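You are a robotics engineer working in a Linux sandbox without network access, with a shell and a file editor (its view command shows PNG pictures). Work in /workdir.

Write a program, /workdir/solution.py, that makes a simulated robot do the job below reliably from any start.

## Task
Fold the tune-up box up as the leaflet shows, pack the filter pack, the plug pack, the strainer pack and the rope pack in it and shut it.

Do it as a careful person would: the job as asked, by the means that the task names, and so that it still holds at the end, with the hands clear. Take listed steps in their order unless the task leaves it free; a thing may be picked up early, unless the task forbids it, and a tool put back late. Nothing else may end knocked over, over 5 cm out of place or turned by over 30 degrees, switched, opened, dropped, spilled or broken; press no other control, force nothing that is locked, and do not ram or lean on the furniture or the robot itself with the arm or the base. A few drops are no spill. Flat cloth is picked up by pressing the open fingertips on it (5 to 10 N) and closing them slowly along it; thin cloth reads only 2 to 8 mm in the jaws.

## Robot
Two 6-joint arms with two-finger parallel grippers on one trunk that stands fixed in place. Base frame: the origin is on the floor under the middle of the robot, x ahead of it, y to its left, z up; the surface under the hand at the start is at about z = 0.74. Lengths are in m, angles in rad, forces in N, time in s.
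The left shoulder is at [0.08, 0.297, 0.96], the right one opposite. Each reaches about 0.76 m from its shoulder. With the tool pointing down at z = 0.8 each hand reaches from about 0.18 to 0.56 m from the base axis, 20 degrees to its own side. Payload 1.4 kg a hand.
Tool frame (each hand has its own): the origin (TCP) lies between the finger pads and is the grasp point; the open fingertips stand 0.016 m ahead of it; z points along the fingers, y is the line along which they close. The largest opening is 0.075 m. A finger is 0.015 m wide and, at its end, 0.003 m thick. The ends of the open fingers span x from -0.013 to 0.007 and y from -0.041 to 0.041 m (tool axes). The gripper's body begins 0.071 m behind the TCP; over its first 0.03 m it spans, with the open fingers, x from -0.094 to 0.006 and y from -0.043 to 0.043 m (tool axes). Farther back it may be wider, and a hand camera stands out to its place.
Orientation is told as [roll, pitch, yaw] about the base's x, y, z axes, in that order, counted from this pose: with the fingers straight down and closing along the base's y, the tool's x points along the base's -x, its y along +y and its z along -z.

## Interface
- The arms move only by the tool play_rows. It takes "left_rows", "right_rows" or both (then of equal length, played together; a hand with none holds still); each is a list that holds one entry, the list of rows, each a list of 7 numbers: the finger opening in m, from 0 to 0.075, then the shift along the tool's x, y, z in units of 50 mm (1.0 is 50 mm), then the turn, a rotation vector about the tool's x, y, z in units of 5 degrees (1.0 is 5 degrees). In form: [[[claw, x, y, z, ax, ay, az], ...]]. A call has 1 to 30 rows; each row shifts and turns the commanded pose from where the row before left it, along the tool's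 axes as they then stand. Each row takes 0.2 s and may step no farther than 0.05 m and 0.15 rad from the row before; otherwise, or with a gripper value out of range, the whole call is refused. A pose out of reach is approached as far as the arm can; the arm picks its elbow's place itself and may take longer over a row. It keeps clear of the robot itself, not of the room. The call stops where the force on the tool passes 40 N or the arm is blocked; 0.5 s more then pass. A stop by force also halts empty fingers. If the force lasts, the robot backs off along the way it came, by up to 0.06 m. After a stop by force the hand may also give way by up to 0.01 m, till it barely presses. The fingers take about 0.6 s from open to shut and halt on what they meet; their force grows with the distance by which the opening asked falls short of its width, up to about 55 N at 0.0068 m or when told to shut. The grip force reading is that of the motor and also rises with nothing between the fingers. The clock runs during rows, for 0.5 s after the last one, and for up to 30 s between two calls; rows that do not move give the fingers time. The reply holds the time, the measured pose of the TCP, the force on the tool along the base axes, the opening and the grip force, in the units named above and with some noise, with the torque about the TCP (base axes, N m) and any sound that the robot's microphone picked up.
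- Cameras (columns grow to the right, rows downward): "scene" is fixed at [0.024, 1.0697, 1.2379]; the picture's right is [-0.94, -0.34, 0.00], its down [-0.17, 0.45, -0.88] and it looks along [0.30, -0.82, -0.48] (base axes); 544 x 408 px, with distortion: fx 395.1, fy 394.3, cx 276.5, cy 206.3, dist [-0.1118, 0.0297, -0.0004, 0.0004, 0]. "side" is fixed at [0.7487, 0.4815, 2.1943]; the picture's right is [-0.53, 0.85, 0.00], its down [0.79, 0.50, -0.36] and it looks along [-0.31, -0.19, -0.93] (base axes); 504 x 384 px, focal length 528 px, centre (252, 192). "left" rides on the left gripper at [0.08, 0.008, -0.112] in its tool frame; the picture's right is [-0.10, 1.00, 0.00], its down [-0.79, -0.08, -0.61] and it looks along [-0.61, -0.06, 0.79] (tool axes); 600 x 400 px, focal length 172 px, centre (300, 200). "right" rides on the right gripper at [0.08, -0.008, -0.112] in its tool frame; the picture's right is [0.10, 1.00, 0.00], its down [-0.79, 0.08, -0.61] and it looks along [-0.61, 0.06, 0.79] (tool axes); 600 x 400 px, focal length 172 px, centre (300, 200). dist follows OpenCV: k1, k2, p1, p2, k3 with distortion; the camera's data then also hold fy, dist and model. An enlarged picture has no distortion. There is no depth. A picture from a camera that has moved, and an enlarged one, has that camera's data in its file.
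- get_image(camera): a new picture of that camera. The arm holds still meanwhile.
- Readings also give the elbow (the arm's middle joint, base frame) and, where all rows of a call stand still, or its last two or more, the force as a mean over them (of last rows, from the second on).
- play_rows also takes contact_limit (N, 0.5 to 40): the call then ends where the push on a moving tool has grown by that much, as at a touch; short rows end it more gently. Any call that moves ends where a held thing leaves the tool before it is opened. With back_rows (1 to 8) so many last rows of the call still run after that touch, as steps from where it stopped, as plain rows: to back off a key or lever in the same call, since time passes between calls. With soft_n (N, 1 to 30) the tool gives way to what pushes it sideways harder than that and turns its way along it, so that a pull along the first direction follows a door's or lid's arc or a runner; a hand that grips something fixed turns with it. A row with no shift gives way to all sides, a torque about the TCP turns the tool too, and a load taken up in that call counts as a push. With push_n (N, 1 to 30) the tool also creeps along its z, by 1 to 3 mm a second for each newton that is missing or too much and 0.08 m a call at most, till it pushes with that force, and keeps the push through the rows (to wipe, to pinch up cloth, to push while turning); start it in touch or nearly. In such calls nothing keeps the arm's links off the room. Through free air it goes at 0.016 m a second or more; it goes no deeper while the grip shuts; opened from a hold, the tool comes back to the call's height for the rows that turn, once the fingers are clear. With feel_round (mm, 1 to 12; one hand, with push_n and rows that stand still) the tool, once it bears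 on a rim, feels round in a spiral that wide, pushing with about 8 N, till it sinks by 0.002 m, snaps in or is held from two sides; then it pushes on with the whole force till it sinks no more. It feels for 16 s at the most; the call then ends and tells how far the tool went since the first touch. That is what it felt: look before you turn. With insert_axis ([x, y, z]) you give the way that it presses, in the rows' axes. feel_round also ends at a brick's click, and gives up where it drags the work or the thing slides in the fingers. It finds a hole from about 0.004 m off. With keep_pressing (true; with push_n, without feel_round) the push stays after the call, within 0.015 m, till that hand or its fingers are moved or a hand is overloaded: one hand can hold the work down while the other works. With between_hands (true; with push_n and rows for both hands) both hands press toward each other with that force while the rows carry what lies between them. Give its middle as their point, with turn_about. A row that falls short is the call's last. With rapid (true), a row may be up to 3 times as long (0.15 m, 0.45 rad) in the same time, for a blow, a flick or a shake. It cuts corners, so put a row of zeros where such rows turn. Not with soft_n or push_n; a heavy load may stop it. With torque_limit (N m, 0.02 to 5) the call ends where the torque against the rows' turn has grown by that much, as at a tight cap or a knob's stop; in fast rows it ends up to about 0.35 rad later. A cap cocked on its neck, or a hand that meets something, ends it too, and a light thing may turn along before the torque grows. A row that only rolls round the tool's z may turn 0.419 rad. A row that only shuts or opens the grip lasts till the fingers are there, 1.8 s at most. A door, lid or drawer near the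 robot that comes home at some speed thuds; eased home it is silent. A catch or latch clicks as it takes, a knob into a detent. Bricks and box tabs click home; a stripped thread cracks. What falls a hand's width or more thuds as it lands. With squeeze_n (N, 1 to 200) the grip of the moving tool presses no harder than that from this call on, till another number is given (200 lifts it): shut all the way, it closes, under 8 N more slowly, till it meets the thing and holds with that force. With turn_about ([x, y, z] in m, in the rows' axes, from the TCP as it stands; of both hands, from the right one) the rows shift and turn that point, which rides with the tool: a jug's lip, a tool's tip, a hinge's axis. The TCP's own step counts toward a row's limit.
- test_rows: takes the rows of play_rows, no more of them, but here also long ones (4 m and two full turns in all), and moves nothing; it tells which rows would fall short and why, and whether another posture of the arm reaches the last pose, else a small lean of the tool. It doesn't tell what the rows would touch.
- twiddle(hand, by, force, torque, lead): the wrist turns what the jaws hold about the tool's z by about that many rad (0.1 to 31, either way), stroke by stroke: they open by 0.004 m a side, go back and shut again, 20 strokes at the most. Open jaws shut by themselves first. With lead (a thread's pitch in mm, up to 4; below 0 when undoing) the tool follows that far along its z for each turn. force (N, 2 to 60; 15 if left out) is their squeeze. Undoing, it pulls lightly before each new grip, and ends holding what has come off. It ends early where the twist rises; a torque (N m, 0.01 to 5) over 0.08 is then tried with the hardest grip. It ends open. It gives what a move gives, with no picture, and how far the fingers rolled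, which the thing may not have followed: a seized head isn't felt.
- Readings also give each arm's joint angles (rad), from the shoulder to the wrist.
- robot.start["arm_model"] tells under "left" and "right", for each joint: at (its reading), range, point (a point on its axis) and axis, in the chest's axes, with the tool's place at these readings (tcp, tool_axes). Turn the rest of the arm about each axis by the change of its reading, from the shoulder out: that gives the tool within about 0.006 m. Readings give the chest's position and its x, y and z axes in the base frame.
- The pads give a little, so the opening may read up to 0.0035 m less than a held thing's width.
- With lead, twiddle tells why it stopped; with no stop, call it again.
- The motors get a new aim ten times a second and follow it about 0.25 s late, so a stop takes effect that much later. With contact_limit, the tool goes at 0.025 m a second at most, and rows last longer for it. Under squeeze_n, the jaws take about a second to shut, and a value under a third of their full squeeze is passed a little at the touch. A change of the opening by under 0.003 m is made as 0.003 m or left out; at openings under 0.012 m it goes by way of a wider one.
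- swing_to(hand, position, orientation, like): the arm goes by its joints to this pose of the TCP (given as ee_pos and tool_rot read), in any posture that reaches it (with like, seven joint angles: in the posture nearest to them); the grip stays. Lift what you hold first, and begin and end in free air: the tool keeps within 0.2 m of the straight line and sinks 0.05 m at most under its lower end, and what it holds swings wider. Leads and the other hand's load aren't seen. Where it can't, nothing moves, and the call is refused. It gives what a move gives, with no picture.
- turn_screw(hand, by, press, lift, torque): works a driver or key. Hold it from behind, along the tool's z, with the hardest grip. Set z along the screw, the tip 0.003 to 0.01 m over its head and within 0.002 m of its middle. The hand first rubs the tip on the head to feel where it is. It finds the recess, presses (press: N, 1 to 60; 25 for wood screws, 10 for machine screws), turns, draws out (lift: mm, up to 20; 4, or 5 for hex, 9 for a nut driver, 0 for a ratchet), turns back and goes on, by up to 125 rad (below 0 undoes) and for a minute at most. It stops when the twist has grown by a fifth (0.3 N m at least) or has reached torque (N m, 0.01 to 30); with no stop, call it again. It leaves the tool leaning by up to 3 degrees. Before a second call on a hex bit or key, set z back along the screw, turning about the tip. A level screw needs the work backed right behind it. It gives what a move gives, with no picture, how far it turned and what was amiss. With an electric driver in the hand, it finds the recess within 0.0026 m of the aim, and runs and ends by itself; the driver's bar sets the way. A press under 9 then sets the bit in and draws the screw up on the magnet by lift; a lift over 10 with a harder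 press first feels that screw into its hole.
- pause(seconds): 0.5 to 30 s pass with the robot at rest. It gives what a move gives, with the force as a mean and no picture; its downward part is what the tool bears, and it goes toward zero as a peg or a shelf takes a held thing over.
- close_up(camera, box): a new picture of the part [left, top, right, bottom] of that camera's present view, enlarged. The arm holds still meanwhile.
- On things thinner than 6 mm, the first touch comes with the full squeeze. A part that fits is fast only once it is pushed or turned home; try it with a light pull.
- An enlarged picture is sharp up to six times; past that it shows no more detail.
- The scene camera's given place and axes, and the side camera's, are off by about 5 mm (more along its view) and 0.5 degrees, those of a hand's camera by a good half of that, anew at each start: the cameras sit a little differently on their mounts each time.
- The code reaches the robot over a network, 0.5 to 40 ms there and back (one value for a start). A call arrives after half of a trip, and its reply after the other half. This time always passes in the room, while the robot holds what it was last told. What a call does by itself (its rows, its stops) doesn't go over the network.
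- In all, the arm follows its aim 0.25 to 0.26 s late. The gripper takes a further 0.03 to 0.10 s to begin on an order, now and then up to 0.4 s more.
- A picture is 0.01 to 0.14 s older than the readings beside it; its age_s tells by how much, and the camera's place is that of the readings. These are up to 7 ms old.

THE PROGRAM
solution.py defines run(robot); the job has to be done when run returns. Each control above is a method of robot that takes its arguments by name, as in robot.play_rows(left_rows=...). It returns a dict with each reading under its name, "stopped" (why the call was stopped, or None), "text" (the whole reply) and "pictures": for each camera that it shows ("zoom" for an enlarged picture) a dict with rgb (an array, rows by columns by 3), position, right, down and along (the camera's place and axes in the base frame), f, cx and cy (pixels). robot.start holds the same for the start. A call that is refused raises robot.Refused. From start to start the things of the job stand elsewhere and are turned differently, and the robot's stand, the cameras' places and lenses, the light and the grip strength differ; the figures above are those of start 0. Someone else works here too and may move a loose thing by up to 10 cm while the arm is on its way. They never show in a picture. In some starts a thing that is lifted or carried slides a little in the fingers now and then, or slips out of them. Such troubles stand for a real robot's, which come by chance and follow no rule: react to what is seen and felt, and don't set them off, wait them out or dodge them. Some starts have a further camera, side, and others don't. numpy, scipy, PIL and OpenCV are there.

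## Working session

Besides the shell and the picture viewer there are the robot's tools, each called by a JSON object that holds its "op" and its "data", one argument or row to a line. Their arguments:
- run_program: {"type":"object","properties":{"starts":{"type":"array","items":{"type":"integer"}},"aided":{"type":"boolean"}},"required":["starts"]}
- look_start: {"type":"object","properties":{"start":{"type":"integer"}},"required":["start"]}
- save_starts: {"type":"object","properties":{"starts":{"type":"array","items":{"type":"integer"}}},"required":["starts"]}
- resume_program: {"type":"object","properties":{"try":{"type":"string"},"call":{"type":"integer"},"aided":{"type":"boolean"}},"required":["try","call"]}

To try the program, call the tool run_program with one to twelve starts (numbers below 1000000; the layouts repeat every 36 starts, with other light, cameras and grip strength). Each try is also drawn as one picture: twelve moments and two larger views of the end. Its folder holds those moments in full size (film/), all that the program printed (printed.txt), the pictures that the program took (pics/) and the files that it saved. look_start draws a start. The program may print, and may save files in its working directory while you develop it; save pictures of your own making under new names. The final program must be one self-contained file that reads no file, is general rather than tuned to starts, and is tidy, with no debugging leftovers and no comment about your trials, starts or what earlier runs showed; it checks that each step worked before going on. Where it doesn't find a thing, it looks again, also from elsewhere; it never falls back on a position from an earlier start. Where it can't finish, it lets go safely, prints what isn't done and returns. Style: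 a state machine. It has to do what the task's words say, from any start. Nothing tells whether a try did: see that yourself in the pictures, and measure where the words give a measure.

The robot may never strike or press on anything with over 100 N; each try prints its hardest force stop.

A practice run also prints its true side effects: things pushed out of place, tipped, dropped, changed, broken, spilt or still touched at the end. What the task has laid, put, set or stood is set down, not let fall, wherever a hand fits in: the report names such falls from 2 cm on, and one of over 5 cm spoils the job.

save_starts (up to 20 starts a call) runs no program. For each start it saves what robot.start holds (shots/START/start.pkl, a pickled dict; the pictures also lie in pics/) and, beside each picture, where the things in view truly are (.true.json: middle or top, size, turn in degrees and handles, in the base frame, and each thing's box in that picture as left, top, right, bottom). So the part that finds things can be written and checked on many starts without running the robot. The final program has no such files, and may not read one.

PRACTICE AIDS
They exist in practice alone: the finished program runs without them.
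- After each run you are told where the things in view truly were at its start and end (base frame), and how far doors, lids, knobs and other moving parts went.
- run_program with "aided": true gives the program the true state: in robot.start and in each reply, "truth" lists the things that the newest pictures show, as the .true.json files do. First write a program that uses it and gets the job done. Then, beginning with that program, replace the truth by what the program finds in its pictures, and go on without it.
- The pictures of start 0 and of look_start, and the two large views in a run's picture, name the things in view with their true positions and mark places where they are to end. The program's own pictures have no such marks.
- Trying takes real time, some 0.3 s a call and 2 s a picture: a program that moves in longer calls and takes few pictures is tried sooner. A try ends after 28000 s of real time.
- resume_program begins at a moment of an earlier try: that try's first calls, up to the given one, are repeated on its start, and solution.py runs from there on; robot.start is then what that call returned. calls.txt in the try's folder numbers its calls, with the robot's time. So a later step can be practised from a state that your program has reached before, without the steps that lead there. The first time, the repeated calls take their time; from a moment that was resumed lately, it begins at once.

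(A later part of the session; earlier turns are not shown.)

```bash
cd /workdir; ls; wc -l src/*.py dev/*.py; cat src/a_geom.py src/b_arm.py
```

```text
dev
pics
runs
shots
solution.py
src
start0
view
   106 src/a_geom.py
   232 src/b_arm.py
    89 src/c_box.py
   254 src/d_see.py
    85 src/e_rig.py
   141 src/f_plan.py
   500 src/g_fold.py
   107 src/h_shut.py
   120 src/i_pack.py
    29 dev/calfit.py
    18 dev/calfit2.py
    27 dev/calfit3.py
    31 dev/clear_fit.py
    20 dev/clear_fit2.py
    16 dev/clear_fit3.py
   142 dev/exp.py
    28 dev/feas.py
    22 dev/feas2.py
    21 dev/feas3.py
    45 dev/feas4.py
    55 dev/fit0.py
   299 dev/g_fold_v2.py
    17 dev/geo.py
    10 dev/kin_test.py
    22 dev/layouts.py
    36 dev/mock.py
    11 dev/mont.py
   206 dev/old_g_fold.py
    22 dev/prise_test.py
    14 dev/rect.py
    13 dev/rect2.py
    12 dev/rect3.py
     8 dev/show.py
    19 dev/stiff.py
    10 dev/summ.py
    12 dev/t1.py
    12 dev/tops.py
    18 dev/util.py
  2829 total
import itertools
import math

import cv2
import numpy as np
from scipy import ndimage
from scipy.spatial import distance
from scipy.spatial.transform import Rotation

# Lengths are in mm and angles in degrees everywhere; the robot's units appear only in Robot calls.

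X, Y, Z = np.eye(3)
TOOL_DOWN = np.diag([-1.0, 1.0, -1.0])
HANDS = ("left", "right")
TIP = 16.0                      # the fingertips lie this far ahead of the TCP
OPEN = 75.0


class Trouble(Exception):
    """A step did not work."""


def unit(v):
    v = np.asarray(v, float)
    return v / np.linalg.norm(v)


def wrap(angle, period=360.0):
    return (angle + period / 2) % period - period / 2


def sind(a):
    return math.sin(math.radians(a))


def cosd(a):
    return math.cos(math.radians(a))


def heading(v):
    return math.degrees(math.atan2(v[1], v[0]))


def rot(axis, angle):
    x, y, z = unit(axis)
    k = np.array([[0, -z, y], [z, 0, -x], [-y, x, 0]])
    return np.eye(3) + sind(angle) * k + (1 - cosd(angle)) * k @ k


def rotvec(R):
    return np.degrees(Rotation.from_matrix(R).as_rotvec())


def from_rotvec(v):
    return Rotation.from_rotvec(np.radians(v)).as_matrix()


def frame(R=None, p=(0, 0, 0)):
    T = np.eye(4)
    if R is not None:
        T[:3, :3] = R
    T[:3, 3] = p
    return T


def shift(*p):
    return frame(None, p[0] if len(p) == 1 else p)


def inv(T):
    return frame(T[:3, :3].T, -T[:3, :3].T @ T[:3, 3])


def apply(T, points):
    return np.asarray(points, float) @ T[:3, :3].T + T[:3, 3]


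def turn_about(point, axis, angle):
    R = rot(axis, angle)
    return frame(R, point - R @ np.asarray(point, float))


def planar(x, y, yaw, z=0.0):
    return frame(rot(Z, yaw), (x, y, z))


def blend(A, B, s):
    turn = from_rotvec(s * rotvec(A[:3, :3].T @ B[:3, :3]))
    return frame(A[:3, :3] @ turn, (1 - s) * A[:3, 3] + s * B[:3, 3])


def apart(A, B):
    """Distance and angle between two poses."""
    return np.linalg.norm(A[:3, 3] - B[:3, 3]), np.linalg.norm(rotvec(A[:3, :3].T @ B[:3, :3]))


def aim(along, camera_side):
    """Tool orientation with the fingers pointing along one direction and the camera toward another."""
    z = unit(along)
    x = unit(np.asarray(camera_side, float) - z * np.dot(z, camera_side))
    return np.column_stack([x, np.cross(z, x), z])


def tip_pose(R, point, tip=(0, 0, TIP)):
    """The TCP pose that puts a given point of the fingers on a point."""
    return frame(R, np.asarray(point, float) - R @ np.asarray(tip, float))
from a_geom import *


# ---------------------------------------------------------------- arms

JOINT_LOW = np.array([-148.0, -88.0, 2.0, -88.0, 2.0, -118.0])
JOINT_HIGH = np.array([173.0, 118.0, 175.0, 88.0, 178.0, 118.0])
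SHOULDER_Z = 960.0
UPPER_ARM, FOREARM, FOREARM_SLOPE = 264.0, math.hypot(245, 60), math.atan2(60, 245)
WRIST_IN_TOOL = np.array([-44.0, 0.0, -166.3])
JOINT_STIFFNESS = np.array([4.0, 7.0, 5.5, 0.3, 0.3, 0.17])     # N m per degree


def side_of(hand):
    return 1.0 if hand == "left" else -1.0


def arm_base(hand):
    return np.array([60.0, 300.0 * side_of(hand), SHOULDER_Z])


def posture(hand, T):
    """Joint angles for a TCP pose, the margin to the nearest joint limit, and points along the arm."""
    s = side_of(hand)
    wrist = apply(T, WRIST_IN_TOOL)
    d = wrist - arm_base(hand)
    yaw = heading(d)
    plane = rot(Z, yaw)
    R = plane.T @ T[:3, :3]
    pitch = math.atan2(-R[0, 2], -R[2, 2])
    roll = math.degrees(math.asin(max(-1.0, min(1.0, R[1, 2]))))
    rest = (rot(Y, math.degrees(pitch)) @ rot(X, roll)).T @ R @ TOOL_DOWN
    spin = heading(rest[:, 0])
    r = math.hypot(d[0], d[1]) - 20 + 74 * math.sin(pitch)
    h = d[2] + 74 * math.cos(pitch)
    span = math.hypot(r, h)
    spare = UPPER_ARM + FOREARM - span
    span = min(max(span, 30.0), UPPER_ARM + FOREARM - 1e-6)
    upper = math.atan2(h, r) + math.acos((UPPER_ARM ** 2 + span ** 2 - FOREARM ** 2) / (2 * UPPER_ARM * span))
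    er, eh = UPPER_ARM * math.cos(upper), UPPER_ARM * math.sin(upper)
    fore = math.degrees(FOREARM_SLOPE - math.atan2(h - eh, r - er))
    q2 = 90 - math.degrees(upper)
    q = np.array([-s * yaw, q2, 90 + fore - q2, 90 + math.degrees(pitch) - fore, 90 + s * roll, s * spin])
    margin = min(np.min(q - JOINT_LOW), np.min(JOINT_HIGH - q), spare)
    points = [arm_base(hand) + plane @ (20 + a, 0, b) for a, b in ((0, 0), (er, eh), (r, h))] + [wrist]
    return q, margin, np.array(points)


def true_pose(hand, q, errors=np.zeros(27)):
    """The TCP pose for joint readings, given the arm's errors: 6 joint offsets, then 7 link shifts."""
    s = side_of(hand)
    q = q + errors[:6]
    links = ((rot(Z, -s * q[0]), arm_base(hand)), (rot(Y, q[1]), (20, 0, 0)), (rot(Y, q[2] - 90), (0, 0, 264)),
             (rot(Y, q[3] - 90), (245, 0, 60)), (rot(X, s * (q[4] - 90)), (0, 0, -74)),
             (rot(Z, s * q[5]), (0, 0, 0)), (TOOL_DOWN, (-44, 0, -166.3)))
    T = np.eye(4)
    for (R, p), off in zip(links, errors[6:].reshape(7, 3)):
        T = T @ frame(R, p + off)
    return T


def joint_give(hand, q, point):
    """How far each joint gives way per newton along x, y and z at a point of the tool."""
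    here = apply(true_pose(hand, q), point)
    levers = np.array([apply(true_pose(hand, q + 0.01 * e), point) - here for e in np.eye(6)]) / math.radians(10)
    return levers / JOINT_STIFFNESS[:, None]


def camera_mount(hand):
    s = side_of(hand)
    axes = np.array([[-0.0978 * s, -0.7866, -0.6096], [0.9952, -0.0773 * s, -0.0599 * s], [0, -0.6126, 0.7904]])
    return frame(Rotation.from_matrix(axes).as_matrix(), (79.8, 7.8 * s, -112.0))


def cuboid(xs, ys, zs):
    return np.array([(x, y, z) for x in xs for y in ys for z in zs], float)


def rod(a, b, radius):
    along = unit(np.subtract(b, a))
    across = unit(np.cross(along, X if abs(along[0]) < 0.8 else Y))
    ring = np.array([rot(along, k * 45) @ across for k in range(8)]) * radius * 1.05
    return np.vstack([a + ring, b + ring])


def gripper_parts(hand, gap):
    """Convex pieces of the gripper in the tool frame."""
    levels = ((TIP, -5, 3), (-14, -35, 7.5), (-42, -64, 19), (-52, -100, 23), (-65, -100, 23))
    parts = []
    for s in (-1, 1):
        rings = [cuboid((x, 7), (s * gap / 2, s * (gap / 2 + t)), (z,)) for z, x, t in levels]
        parts += [np.vstack(pair) for pair in zip(rings, rings[1:])]
    y = 8 * side_of(hand)
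    return parts + [cuboid((-97, 7), (-43, 43), (-90, -65)), rod((-44, 0, -90), (-44, 0, -200), 29),
                    cuboid((68, 98), (y - 12, y + 12), (-135, -105)), rod((-20, 0, -122), (75, y, -124), 6)]


def arm_parts(hand, T):
    """Convex pieces of the arm in the base frame."""
    shoulder, elbow, forearm_end, wrist = posture(hand, T)[2]
    outward = unit(np.cross(T[:3, 2], np.cross(Z, wrist - shoulder)))
    return [rod(shoulder, elbow, 42), rod(elbow, forearm_end, 45), rod(forearm_end, wrist, 40),
            rod(wrist, wrist + 72 * outward, 32), rod(forearm_end, wrist + 55 * outward, 32)]


def build_finger_balls():
    """Balls (x, distance from the pad, z, radius) that fill one finger."""
    balls = []
    for depth in (1.5, 6, 11, 17, 24, 31, 39, 48, 58, 70):
        radius = np.interp(depth, (0, 30, 58, 68), (3, 7.5, 19, 23)) / 2
        back = np.interp(depth, (0, 58, 68), (-5, -64, -100)) + radius
        count = math.ceil((7 - radius - back) / max(5, 1.3 * radius)) + 1
        balls += [(x, radius, TIP - depth, radius) for x in np.linspace(back, 7 - radius, count)]
    return np.array(balls)


FINGER_BALLS = build_finger_balls()
PALM_BALLS = np.array([(x, y, -78, 14) for x in (-84, -64, -44, -24, -6) for y in (-30, -10, 10, 30)]
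                      + [(-44, 0, -z, 30) for z in (105, 125, 145, 166)]
                      + [(83, 0, -120, 24), (50, 0, -123, 12), (25, 0, -123, 12), (0, 0, -122, 12)], float)


def finger_balls(T, gap):
    x, y, z, radius = FINGER_BALLS.T
    centres = np.vstack([np.c_[x, s * (gap / 2 + y), z] for s in (-1, 1)])
    return np.c_[apply(T, centres), np.tile(radius, 2)]


def arm_balls(T, joints):
    """Balls (centre, radius) round the gripper's body and the arm, in the base frame."""
    shoulder, elbow, forearm_end, wrist = joints
    outward = unit(np.cross(T[:3, 2], np.cross(Z, wrist - shoulder)))
    arm = [(*forearm_end, 52), (*(wrist + 65 * outward), 38), (*((forearm_end + wrist) / 2 + 58 * outward), 34)]
    arm += [(*(forearm_end + s * (elbow - forearm_end)), 36) for s in (0.2, 0.4, 0.6, 0.8)]
    return np.vstack([np.c_[apply(T, PALM_BALLS[:, :3]), PALM_BALLS[:, 3]], arm])


class Hands:
    """Moves the two tools through absolute poses and keeps track of what they were told."""

    def __init__(self, robot):
        self.robot = robot
        self.reply = robot.start
        self.told = {h: self.pose(h) for h in HANDS}
        self.grip = {h: OPEN for h in HANDS}

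    def pose(self, hand):
        R = Rotation.from_euler("xyz", self.reply[hand + "_tool_rot"]).as_matrix() @ TOOL_DOWN
        return frame(R, 1000 * np.array(self.reply[hand + "_ee_pos"]))

    def force(self, hand):
        return np.array(self.reply[hand + "_contact_force"], float)

    def gap(self, hand):
        return 1000 * self.reply[hand + "_finger_gap"]

    def swing(self, hand, T):
        """Goes by the joints; returns whether the robot found a way."""
        q = np.radians(posture(hand, T)[0])
        try:
            self.reply = self.robot.swing_to(
                hand=hand, position=(T[:3, 3] / 1000).tolist(), like=np.insert(q, 2, 0.0).tolist(),
                orientation=Rotation.from_matrix(T[:3, :3] @ TOOL_DOWN).as_euler("xyz").tolist())
        except self.robot.Refused:
            return False
        self.told[hand] = self.pose(hand) if self.reply["stopped"] else T.copy()
        return not self.reply["stopped"]

    def move(self, paths, speed=150.0, turn=35.0, grips=None, settle=0, **options):
        """Follows the waypoints {hand: [pose, ...]}, with one opening for all of them or one for each.

        Two hands pass their waypoints together. Returns why the robot stopped early, or None.
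        """
        step, twist = min(0.2 * speed, 45.0), min(0.2 * turn, 8.0)
        count = max(1, *(len(p) for p in paths.values()))
        stops, openings = {}, {}
        for h, path in paths.items():
            stops[h] = [self.told[h], *path]
            stops[h] += stops[h][-1:] * (count - len(path))
            wanted = (grips or {}).get(h, self.grip[h])
            openings[h] = [self.grip[h], *wanted] if np.ndim(wanted) else [wanted] * (count + 1)
        marks = []
        for i in range(count):
            legs = [apart(*s[i:i + 2]) for s in stops.values()]
            n = max(1, math.ceil(max(max(d / step, a / twist) for d, a in legs) - 1e-6))
            marks += [(i, (k + 1) / n) for k in range(n)]
        marks += marks[-1:] * settle
        for first in range(0, len(marks), 30):
            tracks, rows = {}, {}
            for h in paths:
                part = marks[first:first + 30]
                tracks[h] = [self.told[h]] + [blend(*stops[h][i:i + 2], s) for i, s in part]
                widths = [np.clip(np.interp(s, (0, 1), openings[h][i:i + 2]), 0, OPEN) for i, s in part]
                rows[h + "_rows"] = [[self._row(*leg) for leg in zip(widths, tracks[h], tracks[h][1:])]]
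                self.grip[h] = float(widths[-1])
            self.reply = self.robot.play_rows(**rows, **options)
            stopped = self.reply["stopped"] or ("out of reach" if "out of reach" in self.reply["text"] else None)
            for h, track in tracks.items():
                self.told[h] = self._told_after(h, track, stopped)
            if stopped:
                return stopped
        return None

    @staticmethod
    def _row(width, A, B):
        step = inv(A) @ B
        return [float(width) / 1000] + (step[:3, 3] / 50).tolist() + (rotvec(step[:3, :3]) / 5).tolist()

    def _told_after(self, hand, track, stopped):
        if not stopped:
            return track[-1]
        here = self.pose(hand)
        if "row's line" not in stopped:
            return here
        fine = [blend(a, b, s) for a, b in zip(track, track[1:]) for s in np.linspace(0, 1, 21)]
        return min(fine, key=lambda T: np.dot(apart(T, here), (1.0, 0.5)))

    def go(self, hand, *poses, grip=None, **options):
        return self.move({hand: list(poses)}, grips=None if grip is None else {hand: grip}, **options)

    def set_grip(self, hand, width, **options):
        return self.go(hand, grip=width, settle=1, **options)

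    def pause(self, seconds):
        self.reply = self.robot.pause(seconds=seconds)

    def picture(self, camera, box=None):
        if box is None:
            self.seen = self.robot.get_image(camera=camera)
        else:
            self.seen = self.robot.close_up(camera=camera, box=[int(round(b)) for b in box])
        return self.seen["pictures"][camera if box is None else "zoom"]
```

```bash
cd /workdir; cat src/c_box.py src/d_see.py
```

```text
from b_arm import *


# ---------------------------------------------------------------- the box

CARD = 3.0
TABLE_Z = 740.0


def mirrored(outline):
    return [(-u, v) for u, v in outline[::-1]]


def symmetric(half):
    return half + mirrored(half)


def build_panels():
    """Panel name -> (parent, point on its crease, crease axis, outline), in the flat blank.

    The origin lies on the table under the middle of the floor; the lid is toward +v.
    """
    ear = [(100, 83.5), (148, 83.5), (148, 124), (138, 143.2), (100, 143.2)]
    wing = [(92.5, 146.3), (100, 148), (110, 154.3), (120, 164), (129, 179), (137.2, 195.3), (137.2, 278.7),
            (92.5, 295.6)]
    panels = {
        "floor": (None, (0, 0), X, symmetric([(96.5, -86.6), (96.5, 86.6)])),
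        "front": ("floor", (0, -86.6), -X, symmetric([(98, -140), (98, -86.6)])),
        "ridge": ("front", (0, -139.7), -X, symmetric([(94.3, -146.4), (94.5, -140)])),
        "inner": ("ridge", (0, -146.4), -X, symmetric([(36, -198), (38, -201), (68, -201), (70, -198),
                                                       (91, -198), (94.3, -146.4)])),
        "back": ("floor", (0, 86.6), X, symmetric([(96.5, 86.6), (96.5, 140)])),
        "lid": ("back", (0, 139.7), X, symmetric([(92.5, 140), (92.5, 302.7)])),
        "flap": ("lid", (0, 302.3), X, symmetric([(87, 302.7), (76, 347.5)])),
    }
    for name, s in (("near", -1), ("far", 1)):
        def place(outline, s=s):
            return outline if s > 0 else mirrored(outline)
        panels[name + " side"] = ("floor", (s * 96.5, 0), -s * Y,
                                  place([(96.5, -83.5), (149.7, -83.5), (149.7, 83.5), (96.5, 83.5)]))
        panels[name + " front ear"] = (name + " side", (0, -83.2), -X, place([(u, -v) for u, v in ear[::-1]]))
        panels[name + " back ear"] = (name + " side", (0, 83.2), X, place(ear))
        panels[name + " wing"] = ("lid", (s * 92.5, 0), -s * Y, place(wing))
    return {name: (parent, np.array([*point, CARD / 2]), axis, np.array(outline, float))
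            for name, (parent, point, axis, outline) in panels.items()}


PANELS = build_panels()
CREASES = [name for name in PANELS if name != "floor"]


def panel_frames(angles):
    """Where each panel of the flat blank goes under the given crease angles."""
    frames = {"floor": np.eye(4)}
    for name in CREASES:
        parent, point, axis, _ = PANELS[name]
        frames[name] = frames[parent] @ turn_about(point, axis, angles.get(name, 0.0))
    return frames


class View:
    """A picture with its camera; the pose's columns are right, down and along."""

    def __init__(self, name, picture):
        self.name = name
        self.rgb = np.asarray(picture["rgb"])
        R = Rotation.from_matrix(np.column_stack([picture[k] for k in ("right", "down", "along")])).as_matrix()
        self.given = self.pose = frame(R, 1000 * np.asarray(picture["position"], float))
        self.f = np.array([picture["f"], picture.get("fy", picture["f"])], float)
        self.centre = np.array([picture["cx"], picture["cy"]], float) - 0.5
        self.size = self.rgb.shape[1::-1]
        if picture.get("dist") is not None:
            K = np.array([[self.f[0], 0, self.centre[0]], [0, self.f[1], self.centre[1]], [0, 0, 1]])
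            self.rgb = cv2.undistort(self.rgb, K, np.asarray(picture["dist"], float))

    def project(self, points, pose=None):
        c = apply(inv(self.pose if pose is None else pose), points)
        return self.centre + self.f * c[..., :2] / np.maximum(c[..., 2:], 1.0)

    def rays(self, pixels):
        xy = (np.asarray(pixels, float) - self.centre) / self.f
        return np.concatenate([xy, np.ones_like(xy[..., :1])], -1) @ self.pose[:3, :3].T

    def on_level(self, pixels, z):
        d = self.rays(pixels)
        return self.pose[:3, 3] + d * ((z - self.pose[2, 3]) / d[..., 2:])

    def holds(self, pixels, border=0.0):
        return np.all((pixels >= border) & (pixels <= np.array(self.size) - 1 - border), axis=-1)
from c_box import *


# ---------------------------------------------------------------- seeing

def card_likeness(rgb):
    """0 to 1 for each pixel: how much its colour is that of brown card, whatever the shade."""
    c = cv2.GaussianBlur(rgb.astype(np.float32), (0, 0), 0.7) + 2
    warmth = np.log(c[..., 0] / c[..., 2])
    tint = np.log(c[..., 0] / c[..., 1]) - 0.42 * warmth
    return (np.clip((warmth - 0.25) / 0.2, 0, 1) * np.clip((1.25 - warmth) / 0.15, 0, 1)
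            * np.clip((0.18 - abs(tint)) / 0.06, 0, 1) * np.clip((c[..., 0] - 25) / 20, 0, 1))


def sample(image, pixels):
    p = np.asarray(pixels, np.float32)
    return cv2.remap(image, p[..., 0], p[..., 1], cv2.INTER_LINEAR, borderMode=cv2.BORDER_REPLICATE)


def silhouette(view, parts):
    """Mask of the convex pieces (base frame) in a picture."""
    mask = np.zeros(view.size[::-1], np.uint8)
    for part in parts:
        depth = apply(inv(view.pose), part)[:, 2] - 25
        ahead, behind = depth > 0, depth <= 0
        if not ahead.any():
            continue
        s = (depth[ahead, None] / (depth[ahead, None] - depth[None, behind]))[..., None]
        cuts = (part[ahead, None] * (1 - s) + part[None, behind] * s).reshape(-1, 3)
        pixels = np.clip(view.project(np.vstack([part[ahead], cuts])), -2e4, 2e4)
        cv2.fillConvexPoly(mask, cv2.convexHull(np.round(pixels).astype(np.int32)), 1)
    return mask


def build_edge_samples():
    """Points along the panels' outlines, with panel number, direction along and direction outward."""
    rows = []
    for i, (_, _, _, outline) in enumerate(PANELS.values()):
        after = np.roll(outline, -1, 0)
        turn = np.sign(np.sum(outline[:, 0] * after[:, 1] - outline[:, 1] * after[:, 0]))
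        for a, b in zip(outline, after):
            length = np.linalg.norm(b - a)
            count, t = int(length / 6), (b - a) / length
            rows += [[i, *(a + (k + 0.5) / count * (b - a)), CARD / 2, *t, 0, turn * t[1], -turn * t[0], 0]
                     for k in range(count)]
    rows = np.array(rows)
    return rows[:, 0].astype(int), rows[:, 1:4], rows[:, 4:7], rows[:, 7:]


EDGE_PANEL, EDGE_POINT, EDGE_ALONG, EDGE_OUT = build_edge_samples()


def panel_slabs(frames):
    return [apply(frames[name], np.vstack([np.c_[outline, np.full(len(outline), z)] for z in (0, CARD)]))
            for name, (_, _, _, outline) in PANELS.items()]


def outline_in(view, frames):
    """The points of the box's outer contour: panel numbers, places, pixels and outward directions."""
    stack = np.array([frames[name] for name in PANELS])[EDGE_PANEL]
    R = stack[:, :3, :3]
    middle = np.einsum("nij,nj->ni", R, EDGE_POINT) + stack[:, :3, 3]
    along, out = np.einsum("nij,nj->ni", R, EDGE_ALONG), np.einsum("nij,nj->ni", R, EDGE_OUT)
    across = np.cross(middle - view.pose[:3, 3], along)
    across *= np.sign(np.sum(across * out, 1))[:, None] / (np.linalg.norm(across, axis=1)[:, None] + 1e-9)
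    points = middle + R[:, :, 2] * (CARD / 2 * np.sign(np.sum(across * R[:, :, 2], 1)))[:, None]
    pixels = view.project(points)
    tangent = view.project(points + along) - pixels
    normal = np.c_[tangent[:, 1], -tangent[:, 0]] / (np.linalg.norm(tangent, axis=1)[:, None] + 1e-9)
    normal *= np.sign(np.sum((view.project(points + across) - pixels) * normal, 1))[:, None]
    box = silhouette(view, panel_slabs(frames)).astype(np.float32)
    beyond = sample(box, pixels[:, None] + np.array([2.5, 4.0])[None, :, None] * normal[:, None]).max(1)
    keep = view.holds(pixels, 4) & (apply(inv(view.pose), points)[:, 2] > 40) & (beyond < 0.3)
    return EDGE_PANEL[keep], points[keep], pixels[keep], normal[keep]


def find_card_edges(view, pixels, normals, reach, hidden):
    """Offsets along the normals to where the card ends, and whether such an edge was found."""
    s = np.arange(-np.ceil(reach.max()) - 4, np.ceil(reach.max()) + 4.01, 0.5)
    line = pixels[:, None] + s[None, :, None] * normals[:, None]
    step = ndimage.correlate1d(sample(view.card, line), np.r_[np.ones(6), 0, -np.ones(6)] / 6, mode="nearest")
    slope = -ndimage.gaussian_filter1d(sample(view.warm, line), 1.5, order=1)
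    usable = (step > 0.45) & (abs(s) <= reach[:, None]) & (sample(hidden, line) < 0.1) & view.holds(line, 2)
    score = np.where(usable, slope, 0) * np.exp(-0.5 * (s / reach[:, None]) ** 2)
    i, n = np.clip(score.argmax(1), 1, len(s) - 2), np.arange(len(pixels))
    a, b, c = slope[n, i - 1], slope[n, i], slope[n, i + 1]
    return s[i] + 0.5 * np.clip(0.5 * (a - c) / (a - 2 * b + c - 1e-9), -1, 1), score[n, i] > 0.6


class Estimate:
    """Kalman filter over the errors of arms and cameras, the box's place and its crease angles."""

    SLACK = np.array([1.6] * 3 + [0.3] * 3)

    def __init__(self):
        spreads = {"place": [1.0, 1.0, 0.2], "creases": [0.2] * len(CREASES)}
        for hand in HANDS:
            spreads[hand, "arm"] = [3.0] * 6 + [12.0] * 3 + [2.0] * 15 + [3.0] * 3
            spreads[hand, "mount"] = [3.5] * 3 + [0.35] * 3
            spreads[hand, "slack"] = list(self.SLACK)
        for camera in ("scene", "side"):
            spreads[camera] = [8.0, 8.0, 12.0] + [0.7] * 3
        ends = np.cumsum([len(s) for s in spreads.values()])
        self.part = {key: np.arange(end - len(s), end) for (key, s), end in zip(spreads.items(), ends)}
        self.P = np.diag(np.concatenate(list(spreads.values())) ** 2)
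        self.x = np.zeros(ends[-1])
        self.last_joints = {}
        self.lying_on = "floor"

    def loosen(self, index, spread, value=None):
        """Forgets what was known about some of the state."""
        self.P[index, :] = self.P[:, index] = 0
        self.P[index, index] = np.square(spread)
        if value is not None:
            self.x[index] = value

    def blur(self, index, spread):
        """Adds to the uncertainty of some of the state."""
        self.P[index, index] += np.square(spread)

    def crease_index(self, name):
        return self.part["creases"][CREASES.index(name)]

    def box(self, x=None):
        return planar(*(self.x if x is None else x)[self.part["place"]], TABLE_Z)

    def angles(self, x=None):
        return dict(zip(CREASES, (self.x if x is None else x)[self.part["creases"]]))

    def frames(self, x=None, changes=None):
        """Where the panels of the flat blank now are, or would be with some angles changed."""
        frames = panel_frames({**self.angles(x), **(changes or {})})
        root = self.box(x) @ inv(frames[self.lying_on])
        return {name: root @ F for name, F in frames.items()}

    @staticmethod
    def nudge(d):
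        return frame(from_rotvec(d[3:]), d[:3])

    def tool_at(self, hand, q, x=None):
        x = self.x if x is None else x
        return true_pose(hand, q, x[self.part[hand, "arm"]]) @ self.nudge(x[self.part[hand, "slack"]])

    def tool(self, hand, read, x=None):
        """Where the TCP truly is when it reads as given."""
        return self.tool_at(hand, posture(hand, read)[0], x)

    def reading(self, hand, true):
        """What the TCP has to read to be truly at a pose."""
        read = true
        for _ in range(4):
            read = read @ inv(self.tool(hand, read)) @ true
        return read

    def camera(self, view, x=None):
        x = self.x if x is None else x
        if view.name not in HANDS:
            return view.given @ self.nudge(x[self.part[view.name]])
        mount = camera_mount(view.name)
        return self.tool(view.name, view.given @ inv(mount), x) @ mount @ self.nudge(x[self.part[view.name, "mount"]])

    def arm_moved(self, hand, read):
        """The play in the joints is the less known the farther the arm has gone since its last picture."""
        q = posture(hand, read)[0]
        kept = math.exp(-np.abs(q - self.last_joints.get(hand, q)).max() / 20)
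        index = self.part[hand, "slack"]
        self.x[index] *= kept
        self.P[index, :] *= kept
        self.P[:, index] *= kept
        self.P[index, index] += (1 - kept ** 2) * self.SLACK ** 2
        self.last_joints[hand] = q

    def _jacobian(self, view, x, panels, points, normals):
        """How far each contour point moves along its normal, per unit of each state variable."""
        pose, eps = self.camera(view, x), 0.01
        J = np.zeros((len(points), len(x)))
        pixels = view.project(points, pose)
        keys = [(view.name, k) for k in ("arm", "mount", "slack")] if view.name in HANDS else [view.name]
        for j in np.concatenate([self.part[k] for k in keys]):
            moved = self.camera(view, x + eps * (np.arange(len(x)) == j))
            J[:, j] = np.sum((view.project(points, moved) - pixels) * normals, 1) / eps
        back = np.array([inv(F) for F in self.frames(x).values()])
        for j in np.concatenate([self.part["place"], self.part["creases"]]):
            change = (np.array(list(self.frames(x + eps * (np.arange(len(x)) == j)).values())) @ back)[panels]
            moved = np.einsum("nij,nj->ni", change[:, :3, :3], points) + change[:, :3, 3]
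            J[:, j] = np.sum((view.project(moved, pose) - pixels) * normals, 1) / eps
        return J

    def _solve(self, x, J, offsets, weights):
        """One Kalman update, linearised at x."""
        information = np.linalg.inv(self.P) + J.T @ (J * weights[:, None])
        P = np.linalg.inv(information)
        return self.x + P @ (J.T @ (weights * (offsets + J @ (x - self.x)))), P

    def fit(self, views, least=0.55):
        """Takes in the box's contour from pictures; returns the share of it that was found in place."""
        x, P = self.x.copy(), self.P
        for widest in (30, 20, 12, 8, 5, 3, 2.5):
            J, offsets, found, reach = [], [], [], []
            for view in views:
                view.pose = self.camera(view, x)
                panels, points, pixels, normals = outline_in(view, self.frames(x))
                clear = sample(view.hidden, pixels[:, None])[:, 0] < 0.1 if len(pixels) else np.zeros(0, bool)
                if clear.sum() < 5:
                    continue
                J.append(self._jacobian(view, x, panels[clear], points[clear], normals[clear]))
                reach.append(np.clip(3 * np.sqrt(np.sum(J[-1] @ self.P * J[-1], 1)), 2.5, widest))
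                edges = find_card_edges(view, pixels[clear], normals[clear], reach[-1], view.hidden)
                offsets.append(edges[0])
                found.append(edges[1])
            if not J:
                return 0.0
            J, offsets, found, reach = (np.concatenate(a) for a in (J, offsets, found, reach))
            start, rest = x, offsets
            for scale in (1.0, 0.5, 0.25, 0.15):
                weights = found / (1 + (rest / np.maximum(scale * reach, 0.7)) ** 2) ** 2
                x, P = self._solve(start, J, offsets, weights)
                rest = offsets - J @ (x - start)
        share = float(np.mean(found & (abs(rest) < 1.2)))
        if share >= least and found.sum() >= 20:
            self.x, self.P = x, P
        for view in views:
            view.pose = self.camera(view)
        return share

    def fit_fingertips(self, view, gap):
        """Ties a hand camera to its fingers, from a close picture of the open fingertips over card."""
        hand = view.name
        index = self.part[hand, "mount"]
        tips = np.array([(6.3, s * (gap / 2 + 1.3), 15.3) for s in (-1, 1)])

        def predict(d):
            return view.project(tips, camera_mount(hand) @ self.nudge(d)).ravel()

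        seen, scale = [], view.f[0] / 172
        for u, v in predict(self.x[index]).reshape(2, 2):
            left, top = int(u - 14 * scale), int(v - 14 * scale)
            if left < 0 or top < 0:
                return False
            red = cv2.GaussianBlur(view.rgb[top:int(v + 14 * scale), left:int(u + 14 * scale), 0], (0, 0), 1.0)
            labels, _ = ndimage.label(red < 0.5 * (np.percentile(red, 3) + np.percentile(red, 65)))
            bottom = labels[-1][labels[-1] > 0]
            if not bottom.size:
                return False
            rows, columns = np.nonzero(labels == np.bincount(bottom).argmax())
            near = rows <= rows.min() + 0.8 * scale
            if rows.min() == 0 or np.ptp(columns[near]) > 5 * scale:
                return False
            seen += [left + columns[near].mean(), top + rows.min() - 0.5]
        J = np.zeros((4, len(self.x)))
        base = predict(self.x[index])
        J[:, index] = np.column_stack([(predict(self.x[index] + 0.01 * e) - base) / 0.01 for e in np.eye(6)])
        self.x, self.P = self._solve(self.x, J, np.array(seen) - base, np.full(4, 1 / (0.25 * scale) ** 2))
        return True
```

```bash
cd /workdir; cat src/e_rig.py src/f_plan.py
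```

```text
from d_see import *


# ---------------------------------------------------------------- hands and eyes together

def other(hand):
    return HANDS[hand == "left"]


class Rig:
    """Moves the hands in true coordinates and keeps the estimate up to date."""

    def __init__(self, robot):
        self.hands = Hands(robot)
        self.estimate = Estimate()

    def where(self, hand):
        return self.estimate.tool(hand, self.hands.pose(hand))

    def aimed(self, hand):
        return self.estimate.tool(hand, self.hands.told[hand])

    def pushing(self, hand, T, force, point):
        """The aim at which the soft joints, held back at a pose, make a point of the tool exert a force."""
        q = posture(hand, self.estimate.reading(hand, T))[0]
        return self.estimate.tool_at(hand, q + joint_give(hand, q, point) @ force)

    def move(self, paths, **options):
        readings = {h: [self.estimate.reading(h, T) for T in path] for h, path in paths.items()}
        if any(posture(h, T)[1] < 1 for h, path in readings.items() for T in path):
            raise Trouble("a pose is out of the arm's reach")
        stopped = self.hands.move(readings, **options)
        if stopped and "left the tool" not in stopped and "contact_limit" not in options:
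            raise Trouble("the arm was stopped: " + stopped)
        return stopped

    def go(self, hand, *poses, grip=None, **options):
        return self.move({hand: poses}, grips=None if grip is None else {hand: grip}, **options)

    def rebase(self, hand):
        """Takes the pose of a free hand as its command, which pushing lets drift."""
        self.hands.told[hand] = self.hands.pose(hand)

    def home_in(self, hand, T, within=1.2, **options):
        """Brings a free hand to a pose, making up for what the soft joints fall short."""
        self.go(hand, T, **{"speed": 80.0, "settle": 1, **options})
        for _ in range(3):
            if np.linalg.norm(apply(self.where(hand), TIP * Z) - apply(T, TIP * Z)) < within:
                break
            self.rebase(hand)
            self.go(hand, T, settle=1)

    def swing(self, hand, T):
        return self.hands.swing(hand, self.estimate.reading(hand, T))

    def robot_parts(self, without_camera_of=None):
        parts = [cuboid((-110, 130), (-410, 410), (835, 905)), rod((0, 0, 300), (0, 0, 840), 75)]
        for hand in HANDS:
            T = self.where(hand)
            own = gripper_parts(hand, self.hands.gap(hand))
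            parts += [apply(T, p) for p in (own[:-2] if hand == without_camera_of else own)] + arm_parts(hand, T)
        return parts

    def prepare(self, camera, picture):
        view = View(camera, picture)
        if camera in HANDS:
            self.estimate.arm_moved(camera, view.given @ inv(camera_mount(camera)))
        view.pose = self.estimate.camera(view)
        view.card = card_likeness(view.rgb)
        view.warm = view.rgb[..., 0].astype(np.float32) - view.rgb[..., 2]
        grow = 2 * int(np.clip(view.f[0] / 130, 5, 14)) + 1
        view.hidden = cv2.dilate(silhouette(view, self.robot_parts(camera)),
                                 np.ones((grow, grow), np.uint8)).astype(np.float32)
        return view

    def view(self, camera, around=None):
        """A new picture; enlarged to hold the given points, if any."""
        if around is None:
            return self.prepare(camera, self.hands.picture(camera))
        whole = View(camera, self.hands.robot.start["pictures"][camera])
        pose = self.estimate.camera(whole) if camera not in HANDS else self.where(camera) @ camera_mount(camera)
        pixels = whole.project(around, pose)
        low = np.clip(pixels.min(0), 0, np.array(whole.size) - 40)
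        high = np.clip(pixels.max(0), low + 39, whole.size)
        return self.prepare(camera, self.hands.picture(camera, [*low, *high]))
from e_rig import *


# ---------------------------------------------------------------- keeping clear

TRUNK = (shift(0, 0, 893), np.array([172.0, 410.0, 50.0]))
FIXED_BALLS = np.array([(60, 300, 978, 60), (60, -300, 978, 60)] + [(-47, 0, z, 27) for z in range(950, 1400, 40)], float)


def panel_block(name, F):
    outline = PANELS[name][3]
    low, high = outline.min(0), outline.max(0)
    return F @ shift(*(low + high) / 2, CARD / 2), np.array([*(high - low) / 2, CARD / 2])


class Blocks:
    """Named cuboids, each a frame at its middle with half its size."""

    def __init__(self, blocks):
        self.names = list(blocks)
        self.back = np.array([inv(F) for F, _ in blocks.values()])
        self.half = np.array([half for _, half in blocks.values()])

    def gaps(self, balls):
        """The least distance of each cuboid from the balls."""
        local = balls[:, :3] @ self.back[:, :3, :3].transpose(0, 2, 1) + self.back[:, None, :3, 3]
        out = np.abs(local) - self.half[:, None]
        away = np.linalg.norm(np.maximum(out, 0), axis=2) + np.minimum(out.max(2), 0)
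        return (away - balls[:, 3]).min(1)


def ball_gap(a, b):
    return (distance.cdist(a[:, :3], b[:, :3]) - a[:, 3:] - b[:, 3]).min()


def coarse_balls(hand, T, gap):
    return np.vstack([arm_balls(T, posture(hand, T)[2]), finger_balls(T, gap)[::5]])


class Room(Rig):
    """Knows what stands where, and finds ways for the arms."""

    def __init__(self, robot):
        super().__init__(robot)
        self.things = {}
        self.random = np.random.default_rng(0)

    def blocks(self, angles=None):
        frames = self.estimate.frames(changes=angles)
        return Blocks({**{name: panel_block(name, F) for name, F in frames.items()}, **self.things})

    def joint_room(self, hand, T):
        """How far a true pose is from the arm's limits and from the robot's own body."""
        _, margin, joints = posture(hand, self.estimate.reading(hand, T))
        balls = arm_balls(T, joints)
        return min(margin, Blocks({"trunk": TRUNK}).gaps(balls)[0], ball_gap(balls, FIXED_BALLS))

    def room(self, hand, T, gap, blocks, touched=()):
        """The least distance from the things in the room; the fingers may touch those named."""
        body, fingers = arm_balls(T, posture(hand, T)[2]), finger_balls(T, gap)
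        free = [name not in touched for name in blocks.names]
        gaps = [blocks.gaps(body).min(), blocks.gaps(fingers)[free].min(initial=99.0),
                (body[:, 2] - body[:, 3]).min() - TABLE_Z]
        if "table" not in touched:
            gaps.append((fingers[:, 2] - fingers[:, 3]).min() - TABLE_Z)
        return min(gaps)

    def _way_checker(self, hand, ends, gap, load):
        blocks = self.blocks()
        partner = np.vstack([coarse_balls(other(hand), self.where(other(hand)), self.hands.gap(other(hand))),
                             FIXED_BALLS])
        trunk = Blocks({"trunk": TRUNK})

        def rooms(q):
            T = self.estimate.tool_at(hand, q)
            _, margin, joints = posture(hand, true_pose(hand, q))
            balls = np.vstack([arm_balls(T, joints), finger_balls(T, gap)[::5]])
            free = self.room(hand, T, gap, blocks)
            if load is not None:
                carried = np.c_[apply(T, load[:, :3]), load[:, 3]]
                free = min(free, blocks.gaps(carried).min(), (carried[:, 2] - carried[:, 3]).min() - TABLE_Z)
                balls = np.vstack([balls, carried])
            return np.array([margin, trunk.gaps(balls)[0], ball_gap(balls, partner), free])

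        wanted = np.array([6.0, 10.0, 22.0, 25.0])
        at_ends = [(q, rooms(q) - 0.5) for q in ends]

        def is_free(q):
            needed = np.min([wanted] + [r + 0.8 * max(0.0, np.abs(q - end).max() - 2) for end, r in at_ends], axis=0)
            return bool(np.all(rooms(q) >= needed))
        return is_free

    def _find_way(self, start, goal, is_free):
        """Joint waypoints from two random trees that grow toward each other."""
        def steps(a, b):
            return np.linspace(a, b, 2 + int(np.abs(b - a).max() / 2.5))[1:]

        def is_clear(a, b):
            return all(is_free(q) for q in self.random.permutation(steps(a, b)))

        def grow(tree, target):
            branch = min(tree, key=lambda nodes: np.linalg.norm(nodes[-1] - target))
            reached = list(itertools.takewhile(is_free, steps(branch[-1], target)))
            if not reached:
                return None
            tree += [branch + [q] for q in reached[::-1][::6]]
            return branch + [reached[-1]]

        if is_clear(start, goal):
            return [start, goal]
        trees = [[start]], [[goal]]
        for i in range(600):
            spread = np.array([25, 25, 25, 25, 25, 40]) * self.random.uniform(0.2, 1.5)
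            target = start + self.random.uniform() * (goal - start) + spread * self.random.normal(size=6)
            first = grow(trees[i % 2], np.clip(target, JOINT_LOW, JOINT_HIGH))
            second = first and grow(trees[1 - i % 2], first[-1])
            if second and np.allclose(first[-1], second[-1]):
                way = (first + second[-2::-1])[::1 - 2 * (i % 2)]
                for _ in range(25):
                    a, b = sorted(self.random.integers(len(way) - 1, size=2))
                    p, q = (way[k] + self.random.uniform() * (way[k + 1] - way[k]) for k in (a, b))
                    if a < b and is_clear(p, q):
                        way = way[:a + 1] + [p, q] + way[b + 1:]
                return way
        raise Trouble("no free way for the arm")

    def travel(self, hand, T, grip=None, load=None, speed=200.0):
        """Goes to a true pose round everything known; a load is given as balls in the tool frame."""
        self.rebase(hand)
        start = posture(hand, self.hands.told[hand])[0]
        goal, margin, _ = posture(hand, self.estimate.reading(hand, T))
        if margin < 1:
            raise Trouble("a pose is out of the arm's reach")
        gap = max(self.hands.gap(hand), grip or 0.0)
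        way = self._find_way(start, goal, self._way_checker(hand, (start, goal), gap, load))
        along = np.r_[0, np.cumsum([np.abs(b - a).max() + 1e-6 for a, b in zip(way, way[1:])])]
        marks = np.linspace(0, along[-1], 2 + int(along[-1] / 4.5))[1:]
        joints = np.column_stack([np.interp(marks, along, column) for column in np.transpose(way)])
        stopped = self.hands.go(hand, *[true_pose(hand, q) for q in joints], grip=grip, speed=speed, turn=40, settle=1)
        if stopped:
            raise Trouble("the arm was stopped on its way: " + stopped)
```

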